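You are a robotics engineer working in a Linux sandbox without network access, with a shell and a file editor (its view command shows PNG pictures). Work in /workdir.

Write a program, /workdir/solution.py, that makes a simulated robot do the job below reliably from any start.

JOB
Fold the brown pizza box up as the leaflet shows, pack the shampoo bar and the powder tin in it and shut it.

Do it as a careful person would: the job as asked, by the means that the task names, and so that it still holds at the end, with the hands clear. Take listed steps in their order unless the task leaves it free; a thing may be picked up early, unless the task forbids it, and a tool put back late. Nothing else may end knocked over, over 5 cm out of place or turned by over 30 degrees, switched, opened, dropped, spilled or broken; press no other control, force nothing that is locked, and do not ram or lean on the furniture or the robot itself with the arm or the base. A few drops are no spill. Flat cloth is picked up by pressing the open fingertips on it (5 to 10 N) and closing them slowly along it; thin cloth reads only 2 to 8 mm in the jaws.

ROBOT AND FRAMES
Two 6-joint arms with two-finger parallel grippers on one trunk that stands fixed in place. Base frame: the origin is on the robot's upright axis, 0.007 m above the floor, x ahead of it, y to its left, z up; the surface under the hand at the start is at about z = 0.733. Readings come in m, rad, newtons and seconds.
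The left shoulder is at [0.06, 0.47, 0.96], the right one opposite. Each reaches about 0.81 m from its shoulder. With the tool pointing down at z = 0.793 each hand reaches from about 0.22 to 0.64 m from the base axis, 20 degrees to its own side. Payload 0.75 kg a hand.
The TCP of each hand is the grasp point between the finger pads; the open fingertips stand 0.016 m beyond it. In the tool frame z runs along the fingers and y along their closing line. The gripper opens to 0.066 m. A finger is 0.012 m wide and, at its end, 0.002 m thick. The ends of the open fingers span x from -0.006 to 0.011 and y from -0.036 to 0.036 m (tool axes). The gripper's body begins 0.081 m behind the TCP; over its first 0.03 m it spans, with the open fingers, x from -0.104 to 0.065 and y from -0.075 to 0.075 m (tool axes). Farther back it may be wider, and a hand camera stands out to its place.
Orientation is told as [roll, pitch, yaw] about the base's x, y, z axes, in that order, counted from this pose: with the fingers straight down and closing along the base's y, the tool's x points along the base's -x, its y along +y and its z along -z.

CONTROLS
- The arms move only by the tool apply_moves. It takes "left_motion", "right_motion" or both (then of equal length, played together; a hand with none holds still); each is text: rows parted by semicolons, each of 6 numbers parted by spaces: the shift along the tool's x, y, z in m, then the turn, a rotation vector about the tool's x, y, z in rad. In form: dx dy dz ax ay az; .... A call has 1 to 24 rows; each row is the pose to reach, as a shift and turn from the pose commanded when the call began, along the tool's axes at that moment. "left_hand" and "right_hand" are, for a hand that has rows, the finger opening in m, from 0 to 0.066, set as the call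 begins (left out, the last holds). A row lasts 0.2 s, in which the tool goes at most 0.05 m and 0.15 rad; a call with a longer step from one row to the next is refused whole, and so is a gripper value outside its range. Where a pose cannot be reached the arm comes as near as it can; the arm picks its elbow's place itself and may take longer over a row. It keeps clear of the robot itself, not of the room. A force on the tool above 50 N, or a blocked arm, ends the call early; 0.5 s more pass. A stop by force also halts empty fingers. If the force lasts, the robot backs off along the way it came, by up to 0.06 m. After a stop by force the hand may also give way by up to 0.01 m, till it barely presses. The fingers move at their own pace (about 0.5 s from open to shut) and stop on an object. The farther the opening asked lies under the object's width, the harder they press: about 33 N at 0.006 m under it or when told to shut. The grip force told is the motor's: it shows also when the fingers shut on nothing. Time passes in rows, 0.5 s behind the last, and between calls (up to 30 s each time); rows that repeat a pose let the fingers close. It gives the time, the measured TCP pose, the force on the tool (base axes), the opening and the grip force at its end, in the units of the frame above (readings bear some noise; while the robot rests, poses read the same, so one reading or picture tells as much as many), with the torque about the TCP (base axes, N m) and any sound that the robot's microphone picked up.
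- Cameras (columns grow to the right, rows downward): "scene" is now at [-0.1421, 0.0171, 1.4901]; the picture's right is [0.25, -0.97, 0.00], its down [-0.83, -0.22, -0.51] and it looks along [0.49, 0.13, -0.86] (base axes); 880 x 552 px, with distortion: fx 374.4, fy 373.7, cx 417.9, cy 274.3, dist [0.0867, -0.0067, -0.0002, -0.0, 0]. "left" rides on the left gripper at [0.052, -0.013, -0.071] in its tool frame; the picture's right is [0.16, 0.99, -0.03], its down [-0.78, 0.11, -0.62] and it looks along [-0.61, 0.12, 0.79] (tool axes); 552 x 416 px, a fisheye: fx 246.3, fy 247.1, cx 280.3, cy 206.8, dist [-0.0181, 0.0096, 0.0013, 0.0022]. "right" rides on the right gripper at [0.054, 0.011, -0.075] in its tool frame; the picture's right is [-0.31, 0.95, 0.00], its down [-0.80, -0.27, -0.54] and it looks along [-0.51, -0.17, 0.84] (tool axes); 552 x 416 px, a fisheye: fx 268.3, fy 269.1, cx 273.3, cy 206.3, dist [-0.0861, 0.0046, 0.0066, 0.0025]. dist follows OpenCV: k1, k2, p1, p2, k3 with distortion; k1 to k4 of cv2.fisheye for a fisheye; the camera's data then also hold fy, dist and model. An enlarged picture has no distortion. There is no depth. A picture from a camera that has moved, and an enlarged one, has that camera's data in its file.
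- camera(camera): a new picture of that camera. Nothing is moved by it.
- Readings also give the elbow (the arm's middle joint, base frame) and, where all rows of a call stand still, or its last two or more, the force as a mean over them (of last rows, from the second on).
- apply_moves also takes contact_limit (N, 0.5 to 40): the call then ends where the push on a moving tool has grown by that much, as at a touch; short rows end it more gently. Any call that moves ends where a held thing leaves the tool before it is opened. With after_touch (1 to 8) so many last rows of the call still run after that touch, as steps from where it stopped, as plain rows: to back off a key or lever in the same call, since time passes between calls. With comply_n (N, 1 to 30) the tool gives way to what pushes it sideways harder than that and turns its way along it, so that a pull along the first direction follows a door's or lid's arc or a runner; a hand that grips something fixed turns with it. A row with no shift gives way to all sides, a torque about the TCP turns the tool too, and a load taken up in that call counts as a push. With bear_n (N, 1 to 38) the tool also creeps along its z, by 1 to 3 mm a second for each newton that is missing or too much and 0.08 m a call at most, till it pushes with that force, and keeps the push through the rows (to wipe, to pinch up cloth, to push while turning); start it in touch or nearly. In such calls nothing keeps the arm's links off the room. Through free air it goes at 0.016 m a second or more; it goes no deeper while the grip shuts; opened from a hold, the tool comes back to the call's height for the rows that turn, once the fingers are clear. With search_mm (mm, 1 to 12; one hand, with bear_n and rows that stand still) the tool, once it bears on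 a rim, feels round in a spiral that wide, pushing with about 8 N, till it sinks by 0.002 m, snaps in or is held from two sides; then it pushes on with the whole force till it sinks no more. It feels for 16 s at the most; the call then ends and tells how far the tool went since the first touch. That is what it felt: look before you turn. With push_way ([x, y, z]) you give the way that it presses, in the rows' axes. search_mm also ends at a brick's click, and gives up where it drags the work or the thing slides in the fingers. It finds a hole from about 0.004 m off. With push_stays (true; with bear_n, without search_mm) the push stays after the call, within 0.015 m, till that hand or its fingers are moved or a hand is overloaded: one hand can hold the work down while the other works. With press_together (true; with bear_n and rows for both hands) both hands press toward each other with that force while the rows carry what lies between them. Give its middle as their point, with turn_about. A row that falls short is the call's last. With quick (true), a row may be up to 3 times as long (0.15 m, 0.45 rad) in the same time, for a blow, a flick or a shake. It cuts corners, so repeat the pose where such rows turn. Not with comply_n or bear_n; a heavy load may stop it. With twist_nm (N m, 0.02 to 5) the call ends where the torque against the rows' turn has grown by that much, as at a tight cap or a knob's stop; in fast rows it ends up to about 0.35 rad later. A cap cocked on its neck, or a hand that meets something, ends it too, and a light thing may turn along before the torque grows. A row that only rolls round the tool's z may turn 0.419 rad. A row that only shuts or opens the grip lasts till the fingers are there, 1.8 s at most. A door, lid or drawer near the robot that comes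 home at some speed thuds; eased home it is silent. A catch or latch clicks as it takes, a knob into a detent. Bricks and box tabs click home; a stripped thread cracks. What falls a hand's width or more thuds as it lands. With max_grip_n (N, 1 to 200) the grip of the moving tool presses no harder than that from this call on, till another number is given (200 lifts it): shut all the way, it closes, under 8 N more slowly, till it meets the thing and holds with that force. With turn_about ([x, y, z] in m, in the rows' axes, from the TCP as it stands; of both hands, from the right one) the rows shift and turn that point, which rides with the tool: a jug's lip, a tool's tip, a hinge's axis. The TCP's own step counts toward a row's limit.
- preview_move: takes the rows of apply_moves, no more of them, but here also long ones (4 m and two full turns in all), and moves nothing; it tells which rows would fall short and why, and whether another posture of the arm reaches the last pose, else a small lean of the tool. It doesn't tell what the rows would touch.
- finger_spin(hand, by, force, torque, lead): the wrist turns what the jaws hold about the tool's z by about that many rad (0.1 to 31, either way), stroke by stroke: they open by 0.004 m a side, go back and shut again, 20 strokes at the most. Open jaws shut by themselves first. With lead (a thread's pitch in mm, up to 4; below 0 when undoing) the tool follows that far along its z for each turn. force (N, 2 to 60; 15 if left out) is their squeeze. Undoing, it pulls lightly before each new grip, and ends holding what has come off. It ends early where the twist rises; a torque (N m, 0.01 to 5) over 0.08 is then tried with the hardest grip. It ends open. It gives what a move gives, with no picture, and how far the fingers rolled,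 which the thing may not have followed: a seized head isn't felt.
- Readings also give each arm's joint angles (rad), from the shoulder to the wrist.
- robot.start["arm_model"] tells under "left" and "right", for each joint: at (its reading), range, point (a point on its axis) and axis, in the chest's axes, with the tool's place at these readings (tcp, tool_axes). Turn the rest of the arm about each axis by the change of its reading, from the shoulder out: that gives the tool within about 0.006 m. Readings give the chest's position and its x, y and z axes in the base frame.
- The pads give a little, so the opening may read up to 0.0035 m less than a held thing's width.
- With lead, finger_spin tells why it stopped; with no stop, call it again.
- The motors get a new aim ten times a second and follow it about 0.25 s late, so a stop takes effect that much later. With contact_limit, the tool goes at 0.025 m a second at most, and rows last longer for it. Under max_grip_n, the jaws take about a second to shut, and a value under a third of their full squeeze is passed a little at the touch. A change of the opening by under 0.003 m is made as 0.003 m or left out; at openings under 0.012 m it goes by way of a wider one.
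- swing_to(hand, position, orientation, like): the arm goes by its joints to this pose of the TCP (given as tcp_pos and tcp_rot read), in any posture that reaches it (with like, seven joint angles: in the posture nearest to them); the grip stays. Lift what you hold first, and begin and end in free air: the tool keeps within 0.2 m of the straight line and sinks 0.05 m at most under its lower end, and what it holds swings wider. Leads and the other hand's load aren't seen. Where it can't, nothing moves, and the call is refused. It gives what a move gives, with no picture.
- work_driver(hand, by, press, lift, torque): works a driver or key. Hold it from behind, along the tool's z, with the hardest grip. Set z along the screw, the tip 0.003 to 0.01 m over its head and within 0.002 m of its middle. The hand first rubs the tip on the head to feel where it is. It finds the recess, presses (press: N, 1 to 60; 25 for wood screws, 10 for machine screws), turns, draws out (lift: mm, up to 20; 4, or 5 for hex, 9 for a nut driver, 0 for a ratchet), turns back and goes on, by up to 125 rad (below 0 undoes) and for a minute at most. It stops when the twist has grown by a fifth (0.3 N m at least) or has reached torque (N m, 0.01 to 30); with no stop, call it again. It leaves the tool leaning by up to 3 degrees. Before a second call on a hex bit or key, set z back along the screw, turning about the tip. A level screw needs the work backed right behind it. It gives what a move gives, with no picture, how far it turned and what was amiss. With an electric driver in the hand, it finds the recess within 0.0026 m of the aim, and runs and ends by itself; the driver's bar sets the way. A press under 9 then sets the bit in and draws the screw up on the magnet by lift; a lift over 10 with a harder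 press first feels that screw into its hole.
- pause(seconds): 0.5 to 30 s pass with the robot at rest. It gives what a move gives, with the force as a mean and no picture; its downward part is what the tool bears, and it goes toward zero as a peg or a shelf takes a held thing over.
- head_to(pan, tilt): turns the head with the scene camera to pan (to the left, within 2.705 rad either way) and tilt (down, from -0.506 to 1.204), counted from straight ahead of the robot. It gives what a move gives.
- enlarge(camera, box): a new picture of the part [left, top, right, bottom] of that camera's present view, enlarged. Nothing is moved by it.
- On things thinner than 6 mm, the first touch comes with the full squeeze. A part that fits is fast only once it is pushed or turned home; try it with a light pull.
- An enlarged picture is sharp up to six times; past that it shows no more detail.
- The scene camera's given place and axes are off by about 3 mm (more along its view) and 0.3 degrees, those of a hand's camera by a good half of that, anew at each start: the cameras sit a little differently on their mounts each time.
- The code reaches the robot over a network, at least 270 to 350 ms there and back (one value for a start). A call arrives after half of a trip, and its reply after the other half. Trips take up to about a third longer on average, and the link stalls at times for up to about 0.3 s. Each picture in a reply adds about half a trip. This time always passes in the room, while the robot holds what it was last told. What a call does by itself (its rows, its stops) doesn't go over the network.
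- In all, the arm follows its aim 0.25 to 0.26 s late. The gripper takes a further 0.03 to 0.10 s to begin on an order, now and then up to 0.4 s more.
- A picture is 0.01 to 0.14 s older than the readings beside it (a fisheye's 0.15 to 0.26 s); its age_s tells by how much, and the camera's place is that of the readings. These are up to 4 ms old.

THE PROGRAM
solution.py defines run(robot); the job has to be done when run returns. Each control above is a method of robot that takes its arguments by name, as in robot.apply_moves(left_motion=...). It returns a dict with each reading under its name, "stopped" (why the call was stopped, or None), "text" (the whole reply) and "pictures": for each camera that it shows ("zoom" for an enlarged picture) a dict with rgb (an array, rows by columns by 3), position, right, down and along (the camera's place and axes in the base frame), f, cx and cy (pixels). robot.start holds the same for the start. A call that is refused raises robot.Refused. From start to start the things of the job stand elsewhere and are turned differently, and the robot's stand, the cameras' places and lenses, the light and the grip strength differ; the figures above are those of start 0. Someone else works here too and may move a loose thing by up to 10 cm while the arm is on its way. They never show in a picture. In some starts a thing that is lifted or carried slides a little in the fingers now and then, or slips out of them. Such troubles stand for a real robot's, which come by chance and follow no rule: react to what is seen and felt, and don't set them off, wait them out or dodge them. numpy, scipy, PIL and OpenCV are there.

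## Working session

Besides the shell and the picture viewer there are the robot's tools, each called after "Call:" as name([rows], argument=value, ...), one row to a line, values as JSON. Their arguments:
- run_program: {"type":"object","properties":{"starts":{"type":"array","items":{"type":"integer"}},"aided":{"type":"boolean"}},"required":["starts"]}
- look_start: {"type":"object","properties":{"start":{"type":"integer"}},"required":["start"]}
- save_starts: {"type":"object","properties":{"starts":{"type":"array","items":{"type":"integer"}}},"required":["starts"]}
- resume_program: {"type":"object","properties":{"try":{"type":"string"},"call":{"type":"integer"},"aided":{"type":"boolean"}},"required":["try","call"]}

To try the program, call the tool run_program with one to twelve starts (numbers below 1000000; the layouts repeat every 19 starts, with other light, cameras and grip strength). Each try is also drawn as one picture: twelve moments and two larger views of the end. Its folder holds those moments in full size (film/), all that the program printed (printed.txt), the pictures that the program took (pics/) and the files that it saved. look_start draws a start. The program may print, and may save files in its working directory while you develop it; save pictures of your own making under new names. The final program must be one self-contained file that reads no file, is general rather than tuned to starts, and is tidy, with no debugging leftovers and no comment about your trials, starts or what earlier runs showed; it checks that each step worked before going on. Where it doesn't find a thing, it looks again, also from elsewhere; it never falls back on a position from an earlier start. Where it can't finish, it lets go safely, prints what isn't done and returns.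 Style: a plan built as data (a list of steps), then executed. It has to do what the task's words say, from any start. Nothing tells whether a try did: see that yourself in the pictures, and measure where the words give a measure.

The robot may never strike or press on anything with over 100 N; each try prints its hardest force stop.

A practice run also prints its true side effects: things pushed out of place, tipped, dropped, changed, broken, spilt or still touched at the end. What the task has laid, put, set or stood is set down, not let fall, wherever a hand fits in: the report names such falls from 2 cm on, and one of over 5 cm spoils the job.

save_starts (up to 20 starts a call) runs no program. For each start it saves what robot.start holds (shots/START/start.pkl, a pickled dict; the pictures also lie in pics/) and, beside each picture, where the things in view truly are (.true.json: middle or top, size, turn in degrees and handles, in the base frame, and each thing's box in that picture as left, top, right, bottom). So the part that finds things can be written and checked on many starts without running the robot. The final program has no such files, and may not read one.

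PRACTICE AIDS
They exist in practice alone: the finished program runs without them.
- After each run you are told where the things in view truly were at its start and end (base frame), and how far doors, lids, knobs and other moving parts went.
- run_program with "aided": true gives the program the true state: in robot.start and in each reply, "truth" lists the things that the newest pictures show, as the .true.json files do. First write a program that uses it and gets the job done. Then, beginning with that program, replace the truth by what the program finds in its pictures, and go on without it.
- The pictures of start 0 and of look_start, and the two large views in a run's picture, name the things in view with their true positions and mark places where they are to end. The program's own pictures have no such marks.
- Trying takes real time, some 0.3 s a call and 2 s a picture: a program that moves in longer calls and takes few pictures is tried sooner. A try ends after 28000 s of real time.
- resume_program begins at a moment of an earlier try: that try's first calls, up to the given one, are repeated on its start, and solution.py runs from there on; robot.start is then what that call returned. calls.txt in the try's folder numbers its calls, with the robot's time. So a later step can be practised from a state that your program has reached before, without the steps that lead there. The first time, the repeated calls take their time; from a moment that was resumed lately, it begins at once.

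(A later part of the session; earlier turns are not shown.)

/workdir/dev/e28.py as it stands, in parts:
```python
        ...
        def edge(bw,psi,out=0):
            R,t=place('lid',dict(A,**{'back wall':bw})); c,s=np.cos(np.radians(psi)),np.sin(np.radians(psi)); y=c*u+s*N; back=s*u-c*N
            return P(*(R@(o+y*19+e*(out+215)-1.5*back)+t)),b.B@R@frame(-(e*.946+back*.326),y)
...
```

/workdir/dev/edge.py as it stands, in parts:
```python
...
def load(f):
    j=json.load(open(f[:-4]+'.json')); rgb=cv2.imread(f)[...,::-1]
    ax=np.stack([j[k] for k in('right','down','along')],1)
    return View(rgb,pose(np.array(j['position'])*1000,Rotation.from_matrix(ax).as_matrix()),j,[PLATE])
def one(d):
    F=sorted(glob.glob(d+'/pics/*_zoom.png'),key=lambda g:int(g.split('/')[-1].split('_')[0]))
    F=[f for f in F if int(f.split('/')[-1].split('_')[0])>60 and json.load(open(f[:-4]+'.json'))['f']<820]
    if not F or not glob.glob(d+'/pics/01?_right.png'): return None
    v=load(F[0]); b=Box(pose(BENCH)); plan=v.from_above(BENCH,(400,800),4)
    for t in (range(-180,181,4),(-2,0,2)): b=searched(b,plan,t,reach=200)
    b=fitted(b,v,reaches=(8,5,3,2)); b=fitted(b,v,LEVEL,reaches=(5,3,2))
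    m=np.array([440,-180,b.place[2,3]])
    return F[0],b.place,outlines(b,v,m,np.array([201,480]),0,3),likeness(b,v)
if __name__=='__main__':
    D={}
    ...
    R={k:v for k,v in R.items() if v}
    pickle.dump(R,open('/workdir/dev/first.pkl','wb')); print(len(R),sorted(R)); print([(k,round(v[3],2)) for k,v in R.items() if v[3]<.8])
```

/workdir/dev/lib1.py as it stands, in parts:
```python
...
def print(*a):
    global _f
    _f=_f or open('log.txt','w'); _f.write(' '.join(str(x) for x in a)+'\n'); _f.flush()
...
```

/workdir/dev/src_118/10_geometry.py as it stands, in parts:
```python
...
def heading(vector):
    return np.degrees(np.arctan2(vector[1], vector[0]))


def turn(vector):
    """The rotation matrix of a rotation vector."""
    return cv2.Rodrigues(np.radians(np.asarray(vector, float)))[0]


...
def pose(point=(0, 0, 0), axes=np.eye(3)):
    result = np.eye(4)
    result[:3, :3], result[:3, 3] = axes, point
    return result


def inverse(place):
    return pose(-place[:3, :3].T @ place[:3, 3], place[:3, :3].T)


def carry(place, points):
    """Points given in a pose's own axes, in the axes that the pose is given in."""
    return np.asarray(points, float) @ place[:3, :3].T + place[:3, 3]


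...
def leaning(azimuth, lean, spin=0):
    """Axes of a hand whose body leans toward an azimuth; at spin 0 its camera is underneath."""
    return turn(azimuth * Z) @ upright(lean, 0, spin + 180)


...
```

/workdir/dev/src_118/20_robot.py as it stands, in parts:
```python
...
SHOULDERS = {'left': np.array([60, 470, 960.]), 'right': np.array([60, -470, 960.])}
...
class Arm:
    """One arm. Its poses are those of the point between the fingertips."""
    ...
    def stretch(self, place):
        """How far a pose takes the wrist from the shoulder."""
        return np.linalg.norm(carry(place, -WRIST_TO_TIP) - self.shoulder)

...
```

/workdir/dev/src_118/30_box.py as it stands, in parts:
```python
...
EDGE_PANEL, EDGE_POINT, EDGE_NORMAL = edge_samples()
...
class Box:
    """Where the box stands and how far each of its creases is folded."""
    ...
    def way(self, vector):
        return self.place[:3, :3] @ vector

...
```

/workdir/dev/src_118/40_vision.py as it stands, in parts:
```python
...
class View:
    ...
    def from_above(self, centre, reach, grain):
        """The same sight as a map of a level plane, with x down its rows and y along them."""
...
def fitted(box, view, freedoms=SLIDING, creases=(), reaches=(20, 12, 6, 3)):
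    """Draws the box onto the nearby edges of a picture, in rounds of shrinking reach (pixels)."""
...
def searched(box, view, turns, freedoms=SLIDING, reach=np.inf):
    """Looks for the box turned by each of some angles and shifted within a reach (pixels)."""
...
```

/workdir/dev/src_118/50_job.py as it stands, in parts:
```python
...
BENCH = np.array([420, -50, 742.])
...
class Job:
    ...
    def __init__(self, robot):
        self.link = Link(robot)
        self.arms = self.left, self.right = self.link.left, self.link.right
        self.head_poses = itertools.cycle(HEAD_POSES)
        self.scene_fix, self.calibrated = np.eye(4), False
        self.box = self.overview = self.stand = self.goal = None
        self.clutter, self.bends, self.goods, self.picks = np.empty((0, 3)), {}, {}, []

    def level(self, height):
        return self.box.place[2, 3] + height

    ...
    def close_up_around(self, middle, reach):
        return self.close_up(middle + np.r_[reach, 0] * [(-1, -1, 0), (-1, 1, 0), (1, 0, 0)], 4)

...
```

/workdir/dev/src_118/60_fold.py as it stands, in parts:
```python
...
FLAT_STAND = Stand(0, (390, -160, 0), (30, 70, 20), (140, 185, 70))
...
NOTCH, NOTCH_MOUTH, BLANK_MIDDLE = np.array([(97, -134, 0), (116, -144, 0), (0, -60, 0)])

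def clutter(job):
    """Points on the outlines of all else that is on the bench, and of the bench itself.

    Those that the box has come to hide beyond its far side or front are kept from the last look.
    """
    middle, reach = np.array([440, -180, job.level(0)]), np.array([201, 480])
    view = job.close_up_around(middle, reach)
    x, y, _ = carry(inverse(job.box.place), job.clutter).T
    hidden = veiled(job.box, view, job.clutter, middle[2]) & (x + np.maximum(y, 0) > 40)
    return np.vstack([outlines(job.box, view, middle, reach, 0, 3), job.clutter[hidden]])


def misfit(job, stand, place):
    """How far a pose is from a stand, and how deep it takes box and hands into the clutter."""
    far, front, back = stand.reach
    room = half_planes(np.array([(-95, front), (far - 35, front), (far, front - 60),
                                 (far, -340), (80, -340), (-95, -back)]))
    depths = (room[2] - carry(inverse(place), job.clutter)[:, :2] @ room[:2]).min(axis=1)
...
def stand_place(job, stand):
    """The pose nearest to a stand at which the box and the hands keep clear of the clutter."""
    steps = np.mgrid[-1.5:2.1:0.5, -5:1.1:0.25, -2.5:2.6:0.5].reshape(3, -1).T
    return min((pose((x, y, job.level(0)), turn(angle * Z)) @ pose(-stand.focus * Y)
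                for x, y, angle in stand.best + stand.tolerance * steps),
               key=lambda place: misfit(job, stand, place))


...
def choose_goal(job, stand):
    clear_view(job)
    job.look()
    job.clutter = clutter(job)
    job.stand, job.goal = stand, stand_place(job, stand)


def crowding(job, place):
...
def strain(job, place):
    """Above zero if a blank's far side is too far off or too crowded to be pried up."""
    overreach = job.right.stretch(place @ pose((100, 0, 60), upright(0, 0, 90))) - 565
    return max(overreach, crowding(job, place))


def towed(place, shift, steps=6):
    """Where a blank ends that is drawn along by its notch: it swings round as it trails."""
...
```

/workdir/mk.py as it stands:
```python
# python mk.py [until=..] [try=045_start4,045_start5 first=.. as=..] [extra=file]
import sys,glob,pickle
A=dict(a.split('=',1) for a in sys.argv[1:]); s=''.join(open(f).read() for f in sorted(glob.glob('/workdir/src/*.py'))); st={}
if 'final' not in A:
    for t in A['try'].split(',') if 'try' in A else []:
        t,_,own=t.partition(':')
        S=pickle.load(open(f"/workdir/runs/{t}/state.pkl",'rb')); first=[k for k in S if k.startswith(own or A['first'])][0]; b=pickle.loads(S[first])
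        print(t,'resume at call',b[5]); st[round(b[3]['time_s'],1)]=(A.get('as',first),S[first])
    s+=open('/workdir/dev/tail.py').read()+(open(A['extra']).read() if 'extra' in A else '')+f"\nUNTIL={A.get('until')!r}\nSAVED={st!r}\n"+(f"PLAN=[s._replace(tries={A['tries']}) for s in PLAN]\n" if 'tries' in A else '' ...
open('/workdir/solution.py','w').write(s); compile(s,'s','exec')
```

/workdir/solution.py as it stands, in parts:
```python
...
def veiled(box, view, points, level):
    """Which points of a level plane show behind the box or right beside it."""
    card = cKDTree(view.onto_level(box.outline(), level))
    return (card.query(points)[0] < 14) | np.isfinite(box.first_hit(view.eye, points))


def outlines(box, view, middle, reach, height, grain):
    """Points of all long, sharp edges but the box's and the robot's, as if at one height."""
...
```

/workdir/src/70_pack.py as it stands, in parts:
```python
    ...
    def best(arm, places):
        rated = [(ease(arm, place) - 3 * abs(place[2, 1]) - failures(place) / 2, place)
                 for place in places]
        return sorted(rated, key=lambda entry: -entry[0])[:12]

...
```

```bash
cd /workdir && cat > dev/edge2.py <<'E'
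__name__='x'; exec(open('/workdir/dev/edge.py').read())
R=pickle.load(open('/workdir/dev/first.pkl','rb'))
def edge_line(place,P):
    out=carry(place,EDGE_POINT); best=(0,)
    for a in np.arange(-50,50.1,.5):
        n=turn(a*Z)@X; d=P@n; lim=(out@n).min()+5
        h,e=np.histogram(d,np.arange(0,700,3)); h=np.convolve(h,[1,1,1,1],'same')*(e[:-1]<lim)
        if h.max()>best[0]: best=(h.max(),a,e[h.argmax()])
    return best
rows=[]
for s,(f,place,P,_) in R.items():
    e=edge_line(place,P)
    if e[0]<60: rows.append((0,s,None)); continue
    n=turn(e[1]*Z)@X; xe=(e[2]+277*n[1])/n[0]
    rows.append((xe,s,e))
rows.sort(reverse=True,key=lambda r:r[0])
if len(sys.argv)<2:
  for xe,s,e in rows[:24]:
    f,place,P,_=R[s]
    class J: box=Box(place); clutter=P; level=lambda s,h:place[2,3]
    j=J(); o=''; n=turn(e[1]*Z)@X
    for nm in 'SIDE EAR ROLLING WING PACKING'.split():
        st=globals()[nm+'_STAND']; p=stand_place(j,st)
        o+=f' {nm[0]}({p[0,3]:.0f},{p[1,3]:.0f},{heading(p[:,0]):.0f}) in {carry(p,(-81,-92,0))@n-e[2]:.0f}'
    print(s,s%19,f'edge x {xe:.0f} ang {e[1]} n {e[0]} blank ({place[0,3]:.0f},{place[1,3]:.0f},{heading(place[:,0]):.0f})',o, 'wing %.0f'%(carry(p,(-40,-206,0))@n-e[2]))
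E
time python dev/edge2.py
```

```text
217 8 edge x 336 ang 32.0 n 689 blank (429,-117,35)  S(405,-140,-2) in 13 E(386,-155,6) in -6 R(387,-163,3) in -12 W(378,-45,4) in 44 P(373,-45,6) in 41 wing 28
46 8 edge x 332 ang 32.0 n 675 blank (427,-122,35)  S(405,-151,-2) in 10 E(380,-155,3) in -10 R(387,-163,3) in -9 W(378,-56,4) in 41 P(373,-54,6) in 39 wing 26
8 8 edge x 329 ang 32.0 n 721 blank (424,-121,35)  S(405,-151,-2) in 13 E(380,-155,3) in -7 R(387,-163,3) in -6 W(378,-56,4) in 44 P(373,-45,3) in 45 wing 26
103 8 edge x 329 ang 32.0 n 705 blank (426,-121,34)  S(405,-151,-2) in 13 E(380,-155,6) in -5 R(387,-163,3) in -6 W(378,-56,4) in 44 P(373,-45,3) in 45 wing 26
122 8 edge x 329 ang 32.0 n 707 blank (427,-124,35)  S(405,-151,-2) in 13 E(380,-155,3) in -7 R(387,-163,3) in -6 W(378,-56,4) in 44 P(373,-45,3) in 45 wing 26
47 9 edge x 289 ang 12.5 n 760 blank (455,-6,12)  S(393,-185,3) in 27 E(374,-170,3) in 11 R(377,-182,3) in 12 W(378,-45,4) in 44 P(368,-45,3) in 32 wing 54
218 9 edge x 289 ang 12.5 n 714 blank (455,-1,12)  S(393,-185,3) in 27 E(374,-178,6) in 14 R(377,-182,3) in 12 W(378,-45,4) in 44 P(368,-45,3) in 32 wing 54
123 9 edge x 286 ang 12.5 n 695 blank (453,-3,12)  S(393,-185,3) in 30 E(368,-170,6) in 13 R(372,-182,3) in 10 W(378,-45,4) in 47 P(368,-45,3) in 35 wing 57
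28 9 edge x 283 ang 12.5 n 648 blank (450,-10,12)  S(393,-185,3) in 33 E(368,-170,3) in 11 R(372,-188,3) in 11 W(378,-45,4) in 50 P(368,-45,3) in 38 wing 60
104 9 edge x 279 ang 13.0 n 702 blank (447,-6,12)  S(393,-185,3) in 36 E(368,-170,3) in 15 R(372,-188,3) in 14 W(378,-45,4) in 54 P(368,-45,3) in 43 wing 63
6 6 edge x 279 ang 14.5 n 579 blank (475,-109,-2)  S(393,-185,3) in 36 E(368,-185,3) in 11 R(372,-188,3) in 14 W(378,-45,4) in 57 P(368,-45,3) in 46 wing 64
9 9 edge x 277 ang 12.5 n 665 blank (447,-5,11)  S(393,-185,3) in 39 E(368,-185,3) in 14 R(372,-188,3) in 17 W(378,-45,4) in 56 P(368,-45,3) in 44 wing 66
215 6 edge x 276 ang 14.5 n 674 blank (469,-104,-2)  S(393,-185,3) in 39 E(362,-178,3) in 10 R(372,-188,3) in 17 W(378,-45,4) in 60 P(368,-45,3) in 49 wing 67
44 6 edge x 276 ang 15.0 n 619 blank (470,-104,-2)  S(393,-185,3) in 39 E(362,-178,3) in 10 R(372,-188,3) in 17 W(378,-45,4) in 61 P(368,-45,3) in 50 wing 67
101 6 edge x 273 ang 14.5 n 606 blank (467,-107,-2)  S(393,-185,3) in 42 E(362,-185,3) in 11 R(372,-188,3) in 20 W(378,-45,4) in 63 P(368,-45,3) in 52 wing 70
120 6 edge x 270 ang 14.5 n 572 blank (463,-106,-2)  S(393,-185,3) in 45 E(362,-185,3) in 14 R(372,-188,3) in 23 W(378,-45,4) in 66 P(368,-45,3) in 55 wing 73
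206 16 edge x 267 ang 14.5 n 560 blank (406,-61,24)  S(393,-185,3) in 48 E(362,-185,3) in 17 R(372,-188,3) in 26 W(378,-45,4) in 69 P(368,-45,3) in 58 wing 76
54 16 edge x 264 ang 14.5 n 557 blank (405,-63,24)  S(393,-185,3) in 51 E(362,-185,3) in 20 R(372,-188,3) in 29 W(378,-45,4) in 72 P(368,-45,3) in 61 wing 79
111 16 edge x 261 ang 14.5 n 545 blank (399,-61,24)  S(393,-185,3) in 54 E(362,-185,3) in 23 R(372,-188,3) in 32 W(378,-45,4) in 75 P(368,-45,3) in 64 wing 82
16 16 edge x 258 ang 14.5 n 529 blank (395,-62,24)  S(393,-185,3) in 57 E(362,-185,3) in 26 R(372,-188,3) in 35 W(378,-45,4) in 78 P(368,-45,3) in 67 wing 85
130 16 edge x 254 ang 14.5 n 516 blank (394,-63,24)  S(393,-185,3) in 60 E(362,-185,3) in 29 R(372,-188,3) in 38 W(378,-45,4) in 81 P(368,-45,3) in 70 wing 88
75 18 edge x 243 ang 12.5 n 451 blank (348,-60,26)  S(393,-185,3) in 72 E(362,-185,3) in 41 R(372,-188,3) in 50 W(378,-45,4) in 89 P(368,-45,3) in 77 wing 99
132 18 edge x 243 ang 12.5 n 423 blank (346,-54,26)  S(393,-185,3) in 72 E(362,-185,3) in 41 R(372,-188,3) in 50 W(378,-45,4) in 89 P(368,-45,3) in 77 wing 99
113 18 edge x 242 ang 13.5 n 491 blank (346,-51,26)  S(393,-185,3) in 72 E(362,-185,3) in 41 R(372,-188,3) in 50 W(378,-45,4) in 91 P(368,-45,3) in 80 wing 99
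real	1m36.380s
user	1m36.512s
sys	0m0.060s
```

```bash
cd /workdir && cat > dev/edge3.py <<'E'
import sys
src=open('/workdir/dev/edge.py').read().replace("if __name__=='__main__':","if 0:"); exec(src)
R=pickle.load(open('/workdir/dev/first.pkl','rb'))
def work(s):
    f,place,P,_=R[s]; o=''
    class J: box=Box(place); clutter=P; level=lambda s,h:place[2,3]
    for nm in 'SIDE EAR ROLLING WING PACKING'.split():
        st=globals()[nm+'_STAND']; j=J(); j.clutter=P[::2]; p=stand_place(j,st); d=5*misfit(j,st._replace(tolerance=(1e9,)*3),p)**.5
        x,y,_=carry(inverse(p),j.clutter).T; j.clutter=j.clutter[x+np.maximum(y,0)>40]; q=stand_place(j,st)
        if np.abs(p-q).max()>1e-6: o+=f' {nm[0]} all({p[0,3]:.0f},{p[1,3]:.0f},{heading(p[:,0]):.0f})d{d:.0f} far({q[0,3]:.0f},{q[1,3]:.0f},{heading(q[:,0]):.0f})'
    return s%19,s,o
with Pool(2) as p:
    for r in sorted(p.map(work,list(R))):
        if r[2]: print(*r)
E
time python dev/edge3.py
```

```text
6 6  E all(368,-185,3)d0 far(362,-185,3)
6 44  E all(362,-178,3)d0 far(362,-185,3)
6 215  E all(362,-178,3)d0 far(362,-185,3)
7 45  E all(356,-155,0)d27 far(344,-155,-12) R all(357,-163,-0)d34 far(357,-163,-15)
8 8  S all(393,-140,3)d1 far(393,-174,3) E all(380,-155,3)d5 far(368,-170,6) R all(387,-163,3)d2 far(372,-182,6) P all(373,-45,3)d3 far(368,-54,3)
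8 46  S all(405,-151,-2)d1 far(393,-174,3) E all(380,-155,3)d5 far(368,-170,6) R all(387,-163,3)d4 far(372,-176,6) P all(373,-54,6)d2 far(368,-54,3)
8 103  S all(405,-151,-2)d0 far(393,-174,3) E all(380,-155,3)d3 far(368,-170,6) R all(387,-163,3)d2 far(372,-182,6) P all(373,-45,3)d2 far(368,-54,3)
8 122  S all(405,-151,-2)d1 far(393,-174,3) E all(380,-155,3)d5 far(368,-170,6) R all(387,-163,3)d4 far(372,-182,6) P all(373,-45,3)d3 far(368,-54,3)
8 217  S all(405,-140,-2)d0 far(386,-186,7) E all(386,-155,3)d3 far(362,-178,9) R all(387,-163,6)d6 far(372,-176,6) P all(373,-45,6)d1 far(368,-45,3)
9 9  E all(368,-185,3)d0 far(362,-185,3)
9 28  E all(368,-170,3)d0 far(362,-185,3)
9 47  E all(374,-170,3)d0 far(362,-185,3) R all(377,-182,3)d0 far(372,-188,3)
9 104  E all(368,-178,3)d1 far(362,-185,3)
9 123  E all(374,-185,3)d0 far(362,-185,3) R all(372,-182,3)d2 far(372,-188,3)
9 218  E all(368,-162,3)d3 far(362,-185,3) R all(377,-182,3)d0 far(372,-188,3)
real	3m39.594s
user	7m1.579s
sys	0m0.107s
```

```bash
cd /workdir && cat > dev/edge4.py <<'E'
import sys
src=open('/workdir/dev/edge2.py').read().split('rows=[]')[0]; exec(src)
def arm(n):
    a=Arm.__new__(Arm); a.name=n; a.sense=1 if n=='right' else -1; a.shoulder=SHOULDERS[n]; return a
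A=arm('right')
for s in (217,46,8,103,122,47,218,6,215,206):
    f,place,P,_=R[s]; e=edge_line(place,P); n=turn(e[1]*Z)@X
    class J: box=Box(place); clutter=P; level=lambda s,h:place[2,3]; right=A
    job=J(); az=heading(A.shoulder-carry(place,NOTCH))
    def cost(shift):
        p=towed(place,shift); o=A.stretch(pose(carry(p,NOTCH),leaning(az,8)))-570
        return misfit(job,FLAT_STAND,p)+max(0,strain(job,p)/4+5,o)**2
    sh=min((job.box.way(turn(a*Z)@X)*l for a in range(150,271,10) for l in range(20,161,14)),key=cost); p=towed(place,sh)
    d=f.rsplit('/',1)[0]
    F=[g for g in sorted(glob.glob(d+'/*_zoom.png'),key=lambda g:int(g.split('/')[-1].split('_')[0])) if json.load(open(g[:-4]+'.json'))['f']<820]
    v=load(F[F.index(f)+1]); b=Box(p); plan=v.from_above(np.r_[BENCH[:2],p[2,3]],(400,800),4)
    for t in (range(-30,31,4),(-2,0,2)): b=searched(b,plan,t,reach=60)
    q=fitted(b,v,reaches=(8,5,3,2)).place
    t=lambda p:f'({p[0,3]:.0f},{p[1,3]:.0f},{heading(p[:,0]):.0f}) strain {strain(job,p):.0f} com {carry(p,BLANK_MIDDLE)@n-e[2]:.0f}'
    print(s,t(place),'| plan',np.round(sh[:2]),t(p),'| got',t(q))
E
python dev/edge4.py
```

```text
217 (429,-117,35) strain 48 com 167 | plan [ -63. -132.] (415,-178,5) strain -16 com 92 | got (388,-219,23) strain -50 com 66
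46 (427,-122,35) strain 44 com 165 | plan [ -63. -132.] (413,-183,5) strain -19 com 91 | got (389,-221,22) strain -50 com 68
8 (424,-121,35) strain 42 com 166 | plan [ -63. -132.] (410,-182,5) strain -22 com 92 | got (384,-222,24) strain -55 com 67
103 (426,-121,34) strain 43 com 168 | plan [ -63. -132.] (412,-183,4) strain -20 com 93 | got (401,-203,13) strain -35 com 81
122 (427,-124,35) strain 41 com 167 | plan [ -62. -132.] (413,-185,5) strain -22 com 92 | got (393,-210,17) strain -44 com 74
47 (455,-6,12) strain 131 com 220 | plan [-119. -107.] (415,-64,-21) strain 23 com 137 | got (410,-70,-18) strain 19 com 132
218 (455,-1,12) strain 134 com 221 | plan [-120. -106.] (415,-59,-21) strain 26 com 137 | got (410,-57,-20) strain 26 com 134
6 (475,-109,-2) strain 67 com 214 | plan [-126.  -40.] (418,-123,-28) strain -21 com 132 | got (400,-103,-24) strain -18 com 123
215 (469,-104,-2) strain 65 com 213 | plan [-131.  -18.] (400,-97,-25) strain -16 com 126 | got (398,-98,-26) strain -19 com 124
206 (406,-61,24) strain 67 com 199 | plan [ -94. -130.] (380,-126,-9) strain -26 com 124 | got (372,-125,-8) strain -31 com 117
```

```bash
cd /workdir && cat > e48.py <<'E'
import sys; sys.path.insert(0,'/workdir'); from ed import *
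fn('clutter','''def clutter(job):
    """Points on the outlines of all else that is on the bench, and of the bench itself.

    What the box has come to hide is remembered: things beyond its far side or front from the last
    look, and the bench's edge beneath its other parts from the first.
    """
    middle, reach = np.array([440, -180, job.level(0)]), np.array([201, 480])
    view = job.close_up_around(middle, reach)

    def hidden(points, beyond):
        x, y, _ = carry(inverse(job.box.place), points).T
        on_that_side = (x + np.maximum(y, 0) > 40) == beyond
        return points[on_that_side & veiled(job.box, view, points, middle[2])]

    return np.vstack([outlines(job.box, view, middle, reach, 0, 3),
                      hidden(job.clutter, beyond=True), hidden(job.first_clutter, beyond=False)])
''')
rep('''    job.clutter = clutter(job)
    job.stand, job.goal''','''    job.clutter = clutter(job)
    if job.stand is None:
        job.first_clutter = job.clutter
    job.stand, job.goal''',1)
rep('''        self.clutter, self.bends, self.goods, self.picks = np.empty((0, 3)), {}, {}, []
''','''        self.clutter = self.first_clutter = np.empty((0, 3))
        self.bends, self.goods, self.picks = {}, {}, []
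''',1)
E
python e48.py; diff -r dev/src_118 src; grep -n "job.stand\b\|clutter" src/*.py | grep -v "^src/60_fold.py:[12][0-9]:"; cat src/70_pack.py
```

```text
diff -r dev/src_118/50_job.py src/50_job.py
22c22,23
<         self.clutter, self.bends, self.goods, self.picks = np.empty((0, 3)), {}, {}, []
---
>         self.clutter = self.first_clutter = np.empty((0, 3))
>         self.bends, self.goods, self.picks = {}, {}, []
diff -r dev/src_118/60_fold.py src/60_fold.py
20c20,21
<     Those that the box has come to hide beyond its far side or front are kept from the last look.
---
>     What the box has come to hide is remembered: things beyond its far side or front from the last
>     look, and the bench's edge beneath its other parts from the first.
24,26c25,32
<     x, y, _ = carry(inverse(job.box.place), job.clutter).T
<     hidden = veiled(job.box, view, job.clutter, middle[2]) & (x + np.maximum(y, 0) > 40)
<     return np.vstack([outlines(job.box, view, middle, reach, 0, 3), job.clutter[hidden]])
---
> 
>     def hidden(points, beyond):
>         x, y, _ = carry(inverse(job.box.place), points).T
>         on_that_side = (x + np.maximum(y, 0) > 40) == beyond
>         return points[on_that_side & veiled(job.box, view, points, middle[2])]
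> 
>     return np.vstack([outlines(job.box, view, middle, reach, 0, 3),
>                       hidden(job.clutter, beyond=True), hidden(job.first_clutter, beyond=False)])
80a87,88
>     if job.stand is None:
>         job.first_clutter = job.clutter
src/50_job.py:22:        self.clutter = self.first_clutter = np.empty((0, 3))
src/60_fold.py:32:                      hidden(job.clutter, beyond=True), hidden(job.first_clutter, beyond=False)])
src/60_fold.py:36:    """How far a pose is from a stand, and how deep it takes box and hands into the clutter."""
src/60_fold.py:40:    depths = (room[2] - carry(inverse(place), job.clutter)[:, :2] @ room[:2]).min(axis=1)
src/60_fold.py:46:    """The pose nearest to a stand at which the box and the hands keep clear of the clutter."""
src/60_fold.py:86:    job.clutter = clutter(job)
src/60_fold.py:87:    if job.stand is None:
src/60_fold.py:88:        job.first_clutter = job.clutter
src/60_fold.py:89:    job.stand, job.goal = stand, stand_place(job, stand)
src/60_fold.py:93:    """How deep the clutter reaches into the room that a hand needs at the box's far side."""
src/60_fold.py:94:    from_hand = np.abs(carry(inverse(place), job.clutter)[:, :2] - (105, -35))
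src/60_fold.py:174:    if job.stand == stand and at_goal(job, slack=1.7):
src/60_fold.py:464:    job.stand, job.goal = ROLLING_STAND, stand_place(job, ROLLING_STAND)
src/70_pack.py:37:    """Points on top of what may be in the hand's way: box, tray, goods, clutter and robot."""
# -------------------------------------------------------------------------------------- packing
# A grasp is the hand's pose in a good's axes; a slot is a good's x and y in the box's axes.

Kind = namedtuple('Kind', 'finder turns slots')
GOODS = {
    'bar': Kind(find_bar, (0, 180), list(itertools.product((-25, 25), (12, -6, -24)))),
    'tin': Kind(find_tin, range(0, 360, 15), list(itertools.product((-33, 33), (22, 5, -15, -34))))}
ROOM_INSIDE = ((-72, -73), (72, 62))
HOVERING, CARRYING = 70, 95
NEARBY = (70, 70)


def rim(thing, height):
    """Points round a thing at some height; one as wide as it is long is round."""
    ring = np.stack([cos(np.arange(0, 360, 3)), sin(np.arange(0, 360, 3))], axis=1)
    if thing.size[0] > thing.size[1]:
        ring /= np.abs(ring).max(axis=1, keepdims=True)
    return carry(thing.place, np.insert(ring * thing.size / 2, 2, height, axis=1))


def find_goods(job):
    """Looks for both goods all over the bench, then closely where each seems to be."""
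    job.goods = {}
    for y in (150, -150):
        middle, reach = np.array([440, y, job.level(0)]), np.array([250, 330])
        view = job.close_up_around(middle, reach)
        for name, kind in GOODS.items():
            rough = None if name in job.goods else kind.finder(view, middle, reach)
            if rough is not None:
                close = kind.finder(job.close_up(rim(rough, 0)), rough.place[:3, 3], NEARBY)
                job.goods.update({} if close is None else {name: close})
        if len(job.goods) == len(GOODS):
            return


def obstacles(job, name):
    """Points on top of what may be in the hand's way: box, tray, goods, clutter and robot."""
    middle, reach = job.goods[name].place[:3, 3], np.array([195, 195])
    view = job.close_up_around(middle, reach)
    points = outlines(job.box, view, middle, reach, TRAY_RIM, 1.5)
    tray = find_tray(points, middle)
    beyond = (np.abs(carry(inverse(tray.place), points)[:, :2]) > tray.size / 2 + 20).any(axis=1)
    plate = PLATE_CORNER * (1, 0, 1) + np.mgrid[-75:16:30, -200:201:20, 15:16].reshape(3, -1).T
    return np.vstack([job.box.outline(), rim(tray, TRAY_RIM), plate + middle * Y,
                      *(points[beyond][::12] + height * Z for height in (35, 70)),
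                      *(rim(good, GOODS_TOP) for other, good in job.goods.items() if other != name)])


def free_slots(job, name):
    others = [rim(good, 0) for other, good in job.goods.items() if other != name]
    return [slot for slot in GOODS[name].slots if all(
        np.linalg.norm(points - carry(job.box.place, (*slot, 0)), axis=1).min() > 28
        for points in others)]


def plan_carry(job, name):
    """The hand, and its poses at the good and in the box, that leave most room all the way."""
    good, turns, points = job.goods[name], GOODS[name].turns, obstacles(job, name)
    slots = [job.box.at((*slot, 0), turn(90 * Z)) for slot in free_slots(job, name)]
    tilts = [swung((0, 2.8 * angle, 0), angle * X) for angle in (-11, 11)]
    low, high = hand_blocks(min(good.size[1] + 10, WIDE_OPEN))

    def ease(arm, place):
        """1 where joints and hand have all the room they need, 0 where either has none."""
        room = min(1, arm.leeway(place) / 0.2)
        if room < 0:
            return -np.inf
        local = carry(inverse(place), points)[:, None]
        return min(room, np.maximum(low - local, local - high).max(axis=2).min() / 5)

    def failures(place):
        return sum(np.abs(difference(place, tried)).max() < 8 for tried in job.picks)

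    def best(arm, places):
        rated = [(ease(arm, place) - 3 * abs(place[2, 1]) - failures(place) / 2, place)
                 for place in places]
        return sorted(rated, key=lambda entry: -entry[0])[:12]

    plans = []
    for arm, lean, height in itertools.product(job.arms, (0, 14, -14, 25, -25, 35, -35), (9, 16)):
        grasps = [pose(height * Z, leaning(angle, lean)) for angle in turns]
        picks = best(arm, [good.place @ grasp @ tilt
                           for grasp in grasps for tilt in (np.eye(4), *tilts)])
        puts = best(arm, [slot @ grasp for grasp in grasps for slot in slots if picks[0][0] > -5])
        for (at_pick, pick), (at_put, put) in itertools.product(picks, puts):
            effort = (abs(turn_of(put @ inverse(pick))[2]) + 3 * abs(lean)) / 900 + height / 12
            plans.append((min(at_pick, at_put) - effort, arm, pick, put))
    for rating, arm, pick, put in sorted(plans, key=lambda plan: -plan[0]):
        ends = [job.lifted(place, CARRYING) for place in (pick, put)]
        if rating > -5 and min(map(arm.leeway, subdivided([ends], 30, 5)[0])) > 0.03:
            job.picks.append(pick)
            return arm, inverse(good.place) @ pick, inverse(job.box.place) @ put
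    raise Trouble(f'neither hand can carry the {name} to the box')


def spot_good(job, arm, name):
    """Where a good lies now that the hand is over it.

    If the hand's camera cannot make it out, the hand makes way for the scene camera.
    """
    good, finder, over = job.goods[name], GOODS[name].finder, arm.aim
    middle = good.place[:3, 3]
    seen = finder(job.hand_view(arm), middle, NEARBY)
    if seen is None:
        arm.travel(job.lifted(over, 230))
        seen = finder(job.close_up(rim(good, 0)), middle, NEARBY)
        arm.hop(over, job.level(0))
    if seen is None or np.linalg.norm(seen.place[:3, 3] - middle) > 15:
        raise Trouble(f'the {name} is not to be seen where it was')
    return seen


def set_down(job, arm, place):
    arm.move(job.lifted(place, CARRYING), stride=15)
    arm.move(shifted(place, 8 * Z), place, stride=12, rows=3)
    arm.move(push=-2 * Z, rows=2)
    arm.move(grip=arm.opening + 9, push=NO_PUSH, rows=3)
    arm.move(job.lifted(arm.aim), stride=15)


def pack(job, name):
    """Takes a good from wherever it lies and sets it down in the box."""
    clear_view(job)
    job.look()
    find_goods(job)
    if name not in job.goods:
        job.turn_head()
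        raise Trouble(f'the {name} is not in sight')
    arm, grasp, put = plan_carry(job, name)
    good = job.goods[name]
    arm.hop(job.lifted(good.place @ grasp, HOVERING), job.level(230), good.size[1] + 14)
    seen = spot_good(job, arm, name)
    pick = min((seen.place @ swung((0, 0, 0), angle * Z) @ grasp for angle in (0, 180)),
               key=lambda place: np.linalg.norm(difference(arm.aim, place)[3:]))
    arm.move(job.lifted(pick, CARRYING), shifted(pick, 20 * Z), pick, stride=12)
    arm.move(grip=0, squeeze=15, rows=6)
    if abs(arm.opening - seen.size[1]) > 14:
        raise Trouble(f'the {name} is not between the fingers')
    width, home = arm.opening, pick
    try:
        arm.move(job.lifted(pick, CARRYING), job.lifted(job.box.place @ put, CARRYING), stride=20)
        if arm.opening < width - 12:
            raise Trouble(f'the {name} has slipped out of the fingers')
        put = job.look().place @ put
        home = put if arm.leeway(put) > 0 else pick
    finally:
        if arm.opening > width - 12:
            set_down(job, arm, home)


def packed(name):
    """A check that a good lies in the box, clear of the lid's way and leaving room for the next."""
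    def check(job):
        clear_view(job)
        job.look()
        find_goods(job)
        if name not in job.goods:
            return False
        outline = carry(inverse(job.box.place), rim(job.goods[name], 0))[:, :2]
        return (np.clip(outline, *ROOM_INSIDE) == outline).all() and bool(free_slots(job, 'tin'))
    return check
```

```bash
cd /workdir && python mk.py final=1 && awk 'length>102' solution.py; python -m pyflakes solution.py 2>&1 | head; python - <<'E'
import ast,re,collections
s=open('/workdir/solution.py').read(); t=ast.parse(s)
names=set()
for n in ast.walk(t):
    if isinstance(n,(ast.FunctionDef,ast.ClassDef)): names.add(n.name)
    if isinstance(n,ast.Name) and isinstance(n.ctx,ast.Store): names.add(n.id)
    if isinstance(n,ast.Attribute) and isinstance(n.ctx,ast.Store): names.add(n.attr)
c=collections.Counter(re.findall(r'\w+',s)); print([n for n in names if c[n]<2])
E
cp solution.py dev/final_119.py; cp -r src dev/src_119
```

```text
python3.13: No module named pyflakes
[]
```

Call:
run_program(starts=[226,227,228,229,230,231,232,233,234,235,236,237])

```text
start 226: the program ran to its end; ended at 1518 s after 723 calls; force stops 0; side effects: none; picture: runs/119_start226/film.png
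truly, at the start (base frame, m): brown pizza box middle [0.448, -0.227, 0.737], turned -152.0 degrees; shampoo bar middle [0.377, 0.07, 0.75], turned -54.0 degrees; brown pizza box inside top [0.448, -0.229, 0.738], turned -152.0 degrees; powder tin middle [0.473, 0.06, 0.749], turned 175.0 degrees; brown pizza box right side middle [0.354, -0.276, 0.737], turned to -0.0 degrees (shut 90.0, open 0.0); brown pizza box right back ear middle [0.401, -0.365, 0.737], turned to 0.0 degrees (shut 90.0, open 0.0); brown pizza box back wall middle [0.495, -0.316, 0.737], turned to -0.0 degrees (shut 90.0, open 0.0); goods tray middle [0.421, 0.056, 0.741], turned -95.0 degrees; brown pizza box right front ear middle [0.307, -0.186, 0.737], turned to -0.0 degrees (shut 90.0, open 0.0); brown pizza box front wall middle [0.401, -0.138, 0.737], turned to -0.0 degrees (shut 90.0, open 0.0); brown pizza box inner wall middle [0.375, -0.09, 0.737], turned to 0.0 degrees (shut 90.0, open 0.0); brown pizza box wall top middle [0.388, -0.114, 0.737], turned to -0.0 degrees (shut 90.0, open 0.0); brown pizza box left side middle [0.541, -0.178, 0.737], turned to -0.0 degrees (shut 90.0, open 0.0); brown pizza box left back ear middle [0.588, -0.267, 0.737], turned to 0.0 degrees (shut 90.0, open 0.0); brown pizza box right lid wing middle [0.456, -0.448, 0.737], turned to 0.0 degrees (shut 90.0, open 0.0); brown pizza box lid middle [0.539, -0.401, 0.737], turned to 0.0 degrees (shut 90.0, open 0.0)
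truly, at the end (base frame, m): brown pizza box middle [0.376, -0.118, 0.737], turned -177.0 degrees; shampoo bar middle [0.353, -0.107, 0.749], turned -86.0 degrees; brown pizza box inside top [0.376, -0.12, 0.738], turned -177.0 degrees; powder tin middle [0.412, -0.134, 0.748], turned 133.0 degrees; brown pizza box right back ear middle [0.326, -0.195, 0.761], turned to 89.4 degrees (shut 90.0, open 0.0); brown pizza box back wall middle [0.381, -0.196, 0.761], turned to 87.6 degrees (shut 90.0, open 0.0); brown pizza box left back ear middle [0.435, -0.188, 0.761], turned to 89.4 degrees (shut 90.0, open 0.0); checked towel middle [0.613, 0.347, 0.766], its own corners [[0.53, 0.32, 0.74], [0.596, 0.255, 0.752], [0.736, 0.432, 0.81], [0.549, 0.301, 0.779]], 18% lying open; laundry tub middle [0.594, 0.321, 0.78], turned -85.0 degrees
truly, parts that move: brown pizza box right side turns from 90 (shut) to 0 (open) degrees: -0 at the start, -0 to 138 on the way, 89.7 at the end; brown pizza box right back ear turns from 90 (shut) to 0 (open) degrees: 0 at the start, -8 to 153.4 on the way, 89.4 at the end; brown pizza box back wall turns from 90 (shut) to 0 (open) degrees: -0 at the start, -2.8 to 90.5 on the way, 87.6 at the end; brown pizza box right front ear turns from 90 (shut) to 0 (open) degrees: -0 at the start, -8.1 to 150.1 on the way, 89.6 at the end; brown pizza box front wall turns from 90 (shut) to 0 (open) degrees: -0 at the start, -1.1 to 90.9 on the way, 89.4 at the end; brown pizza box inner wall turns from 90 (shut) to 0 (open) degrees: 0 at the start, 0 to 109 on the way, 84.6 at the end; brown pizza box wall top turns from 90 (shut) to 0 (open) degrees: -0 at the start, -0.1 to 97.9 on the way, 94.6 at the end; brown pizza box left side turns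 from 90 (shut) to 0 (open) degrees: -0 at the start, -0 to 141.5 on the way, 89.7 at the end
The box is folded, packed and shut.

start 227: the program ran to its end; ended at 1607 s after 758 calls; force stops 0; side effects: none; picture: runs/119_start227/film.png
truly, at the start (base frame, m): brown pizza box middle [0.345, -0.057, 0.734], turned -154.0 degrees; shampoo bar middle [0.298, 0.353, 0.747], turned -17.0 degrees; brown pizza box inside top [0.346, -0.059, 0.736], turned -154.0 degrees; powder tin middle [0.415, 0.307, 0.747], turned 126.0 degrees; goods tray middle [0.35, 0.326, 0.739], turned -100.0 degrees; laundry tub middle [0.483, 0.549, 0.774], turned -77.0 degrees; brown pizza box right side middle [0.25, -0.103, 0.734], turned to -0.0 degrees (shut 90.0, open 0.0); brown pizza box right front ear middle [0.206, -0.011, 0.734], turned to -0.0 degrees (shut 90.0, open 0.0); brown pizza box front wall middle [0.301, 0.034, 0.734], turned to -0.0 degrees (shut 90.0, open 0.0); brown pizza box wall top middle [0.289, 0.058, 0.734], turned to -0.0 degrees (shut 90.0, open 0.0); checked towel middle [0.5, 0.581, 0.764], its own corners [[0.415, 0.548, 0.737], [0.496, 0.474, 0.749], [0.605, 0.696, 0.824], [0.437, 0.527, 0.798]], 17% lying open; brown pizza box right back ear middle [0.294, -0.193, 0.734], turned to 0.0 degrees (shut 90.0, open 0.0); brown pizza box back wall middle [0.389, -0.148, 0.734], turned to -0.0 degrees (shut 90.0, open 0.0); brown pizza box inner wall middle [0.278, 0.083, 0.734], turned to 0.0 degrees (shut 90.0, open 0.0); brown pizza box left front ear middle [0.395, 0.081, 0.734], turned to -0.0 degrees (shut 90.0, open 0.0); brown pizza box left side middle [0.44, -0.011, 0.734], turned to -0.0 degrees (shut 90.0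, open 0.0)
truly, at the end (base frame, m): brown pizza box middle [0.359, -0.036, 0.734], turned -177.0 degrees; shampoo bar middle [0.332, -0.021, 0.746], turned -87.0 degrees; brown pizza box inside top [0.359, -0.037, 0.736], turned -177.0 degrees; powder tin middle [0.394, -0.047, 0.746], turned 116.0 degrees; laundry tub middle [0.483, 0.549, 0.774], turned -77.0 degrees; checked towel middle [0.5, 0.581, 0.764], its own corners [[0.415, 0.548, 0.737], [0.496, 0.474, 0.749], [0.605, 0.696, 0.824], [0.437, 0.527, 0.798]], 17% lying open; goods tray middle [0.35, 0.326, 0.739], turned -100.0 degrees
truly, parts that move: brown pizza box right side turns from 90 (shut) to 0 (open) degrees: -0 at the start, -0 to 140.5 on the way, 89.8 at the end; brown pizza box right front ear turns from 90 (shut) to 0 (open) degrees: -0 at the start, -12.1 to 150.7 on the way, 89.6 at the end; brown pizza box front wall turns from 90 (shut) to 0 (open) degrees: -0 at the start, -3 to 90.7 on the way, 89.4 at the end; brown pizza box wall top turns from 90 (shut) to 0 (open) degrees: -0 at the start, -0.1 to 98.1 on the way, 94 at the end; brown pizza box right back ear turns from 90 (shut) to 0 (open) degrees: 0 at the start, -12.1 to 153.8 on the way, 89.4 at the end; brown pizza box back wall turns from 90 (shut) to 0 (open) degrees: -0 at the start, -1 to 90.6 on the way, 87.5 at the end; brown pizza box inner wall turns from 90 (shut) to 0 (open) degrees: 0 at the start, 0 to 108.6 on the way, 85.2 at the end; brown pizza box left front ear turns from 90 (shut) to 0 (open) degrees: -0 at the start, -20.6 to 151.5 on the way, 89.6 at the end
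The box is folded, packed and shut.

start 228: the program ran to its end; ended at 1492 s after 728 calls; force stops 0; side effects: none; picture: runs/119_start228/film.png
truly, at the start (base frame, m): brown pizza box middle [0.433, -0.114, 0.735], turned 138.0 degrees; shampoo bar middle [0.553, 0.135, 0.748], turned -179.0 degrees; brown pizza box inside top [0.432, -0.115, 0.736], turned 138.0 degrees; powder tin middle [0.465, 0.15, 0.747], turned 108.0 degrees; brown pizza box back wall middle [0.366, -0.189, 0.735], turned to -0.0 degrees (shut 90.0, open 0.0); brown pizza box lid middle [0.303, -0.261, 0.735], turned to 0.0 degrees (shut 90.0, open 0.0); goods tray middle [0.517, 0.164, 0.739], turned 79.0 degrees; brown pizza box left back ear middle [0.445, -0.258, 0.735], turned to 0.0 degrees (shut 90.0, open 0.0); brown pizza box right front ear middle [0.422, 0.033, 0.735], turned to -0.0 degrees (shut 90.0, open 0.0); brown pizza box right back ear middle [0.287, -0.119, 0.735], turned to 0.0 degrees (shut 90.0, open 0.0); brown pizza box left lid wing middle [0.372, -0.326, 0.735], turned to 0.0 degrees (shut 90.0, open 0.0); brown pizza box right lid wing middle [0.229, -0.2, 0.735], turned to 0.0 degrees (shut 90.0, open 0.0); brown pizza box left side middle [0.512, -0.184, 0.735], turned to -0.0 degrees (shut 90.0, open 0.0); brown pizza box right side middle [0.354, -0.043, 0.735], turned to -0.0 degrees (shut 90.0, open 0.0); brown pizza box lid flap middle [0.242, -0.329, 0.735], turned to 0.0 degrees (shut 90.0, open 0.0); brown pizza box inner wall middle [0.536, 0.003, 0.735], turned to 0.0 degrees (shut 90.0, open 0.0)
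truly, at the end (base frame, m): brown pizza box middle [0.359, -0.048, 0.735], turned -175.0 degrees; shampoo bar middle [0.337, -0.038, 0.747], turned 99.0 degrees; brown pizza box inside top [0.359, -0.05, 0.736], turned -175.0 degrees; powder tin middle [0.396, -0.059, 0.746], turned -156.0 degrees
truly, parts that move: brown pizza box back wall turns from 90 (shut) to 0 (open) degrees: -0 at the start, -2.7 to 90.6 on the way, 87.5 at the end; brown pizza box lid turns from 90 (shut) to 0 (open) degrees: 0 at the start, -2.7 to 94.7 on the way, 94.7 at the end; brown pizza box left back ear turns from 90 (shut) to 0 (open) degrees: 0 at the start, -20.1 to 155 on the way, 89.4 at the end; brown pizza box right front ear turns from 90 (shut) to 0 (open) degrees: -0 at the start, -17.3 to 150.9 on the way, 89.6 at the end; brown pizza box right back ear turns from 90 (shut) to 0 (open) degrees: 0 at the start, -17.3 to 154.1 on the way, 89.4 at the end; brown pizza box left lid wing turns from 90 (shut) to 0 (open) degrees: 0 at the start, -0.3 to 165.1 on the way, 92.2 at the end; brown pizza box right lid wing turns from 90 (shut) to 0 (open) degrees: 0 at the start, -0.5 to 167.7 on the way, 92.3 at the end; brown pizza box left side turns from 90 (shut) to 0 (open) degrees: -0 at the start, -0 to 141.8 on the way, 89.8 at the end
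The box is folded, packed and shut.

start 229: the program ran to its end; ended at 1471 s after 753 calls; force stops 0; side effects: none; picture: runs/119_start229/film.png
truly, at the start (base frame, m): brown pizza box middle [0.339, -0.315, 0.747], turned 152.0 degrees; shampoo bar middle [0.501, -0.033, 0.759], turned 137.0 degrees; brown pizza box inside top [0.338, -0.317, 0.749], turned 152.0 degrees; powder tin middle [0.408, -0.048, 0.759], turned 92.0 degrees; goods tray middle [0.459, -0.036, 0.751], turned 95.0 degrees; brown pizza box back wall middle [0.292, -0.404, 0.747], turned to -0.0 degrees (shut 90.0, open 0.0); brown pizza box right side middle [0.246, -0.266, 0.747], turned to -0.0 degrees (shut 90.0, open 0.0); brown pizza box right back ear middle [0.199, -0.355, 0.747], turned to 0.0 degrees (shut 90.0, open 0.0); brown pizza box left side middle [0.433, -0.364, 0.747], turned to -0.0 degrees (shut 90.0, open 0.0); brown pizza box left back ear middle [0.386, -0.453, 0.747], turned to 0.0 degrees (shut 90.0, open 0.0); brown pizza box front wall middle [0.386, -0.226, 0.747], turned to -0.0 degrees (shut 90.0, open 0.0); brown pizza box lid middle [0.248, -0.489, 0.747], turned to 0.0 degrees (shut 90.0, open 0.0); brown pizza box wall top middle [0.399, -0.202, 0.747], turned to -0.0 degrees (shut 90.0, open 0.0); brown pizza box right front ear middle [0.293, -0.175, 0.747], turned to -0.0 degrees (shut 90.0, open 0.0); brown pizza box inner wall middle [0.411, -0.178, 0.747], turned to 0.0 degrees (shut 90.0, open 0.0); brown pizza box right lid wing middle [0.162, -0.447, 0.747], turned to 0.0 degrees (shut 90.0, open 0.0)
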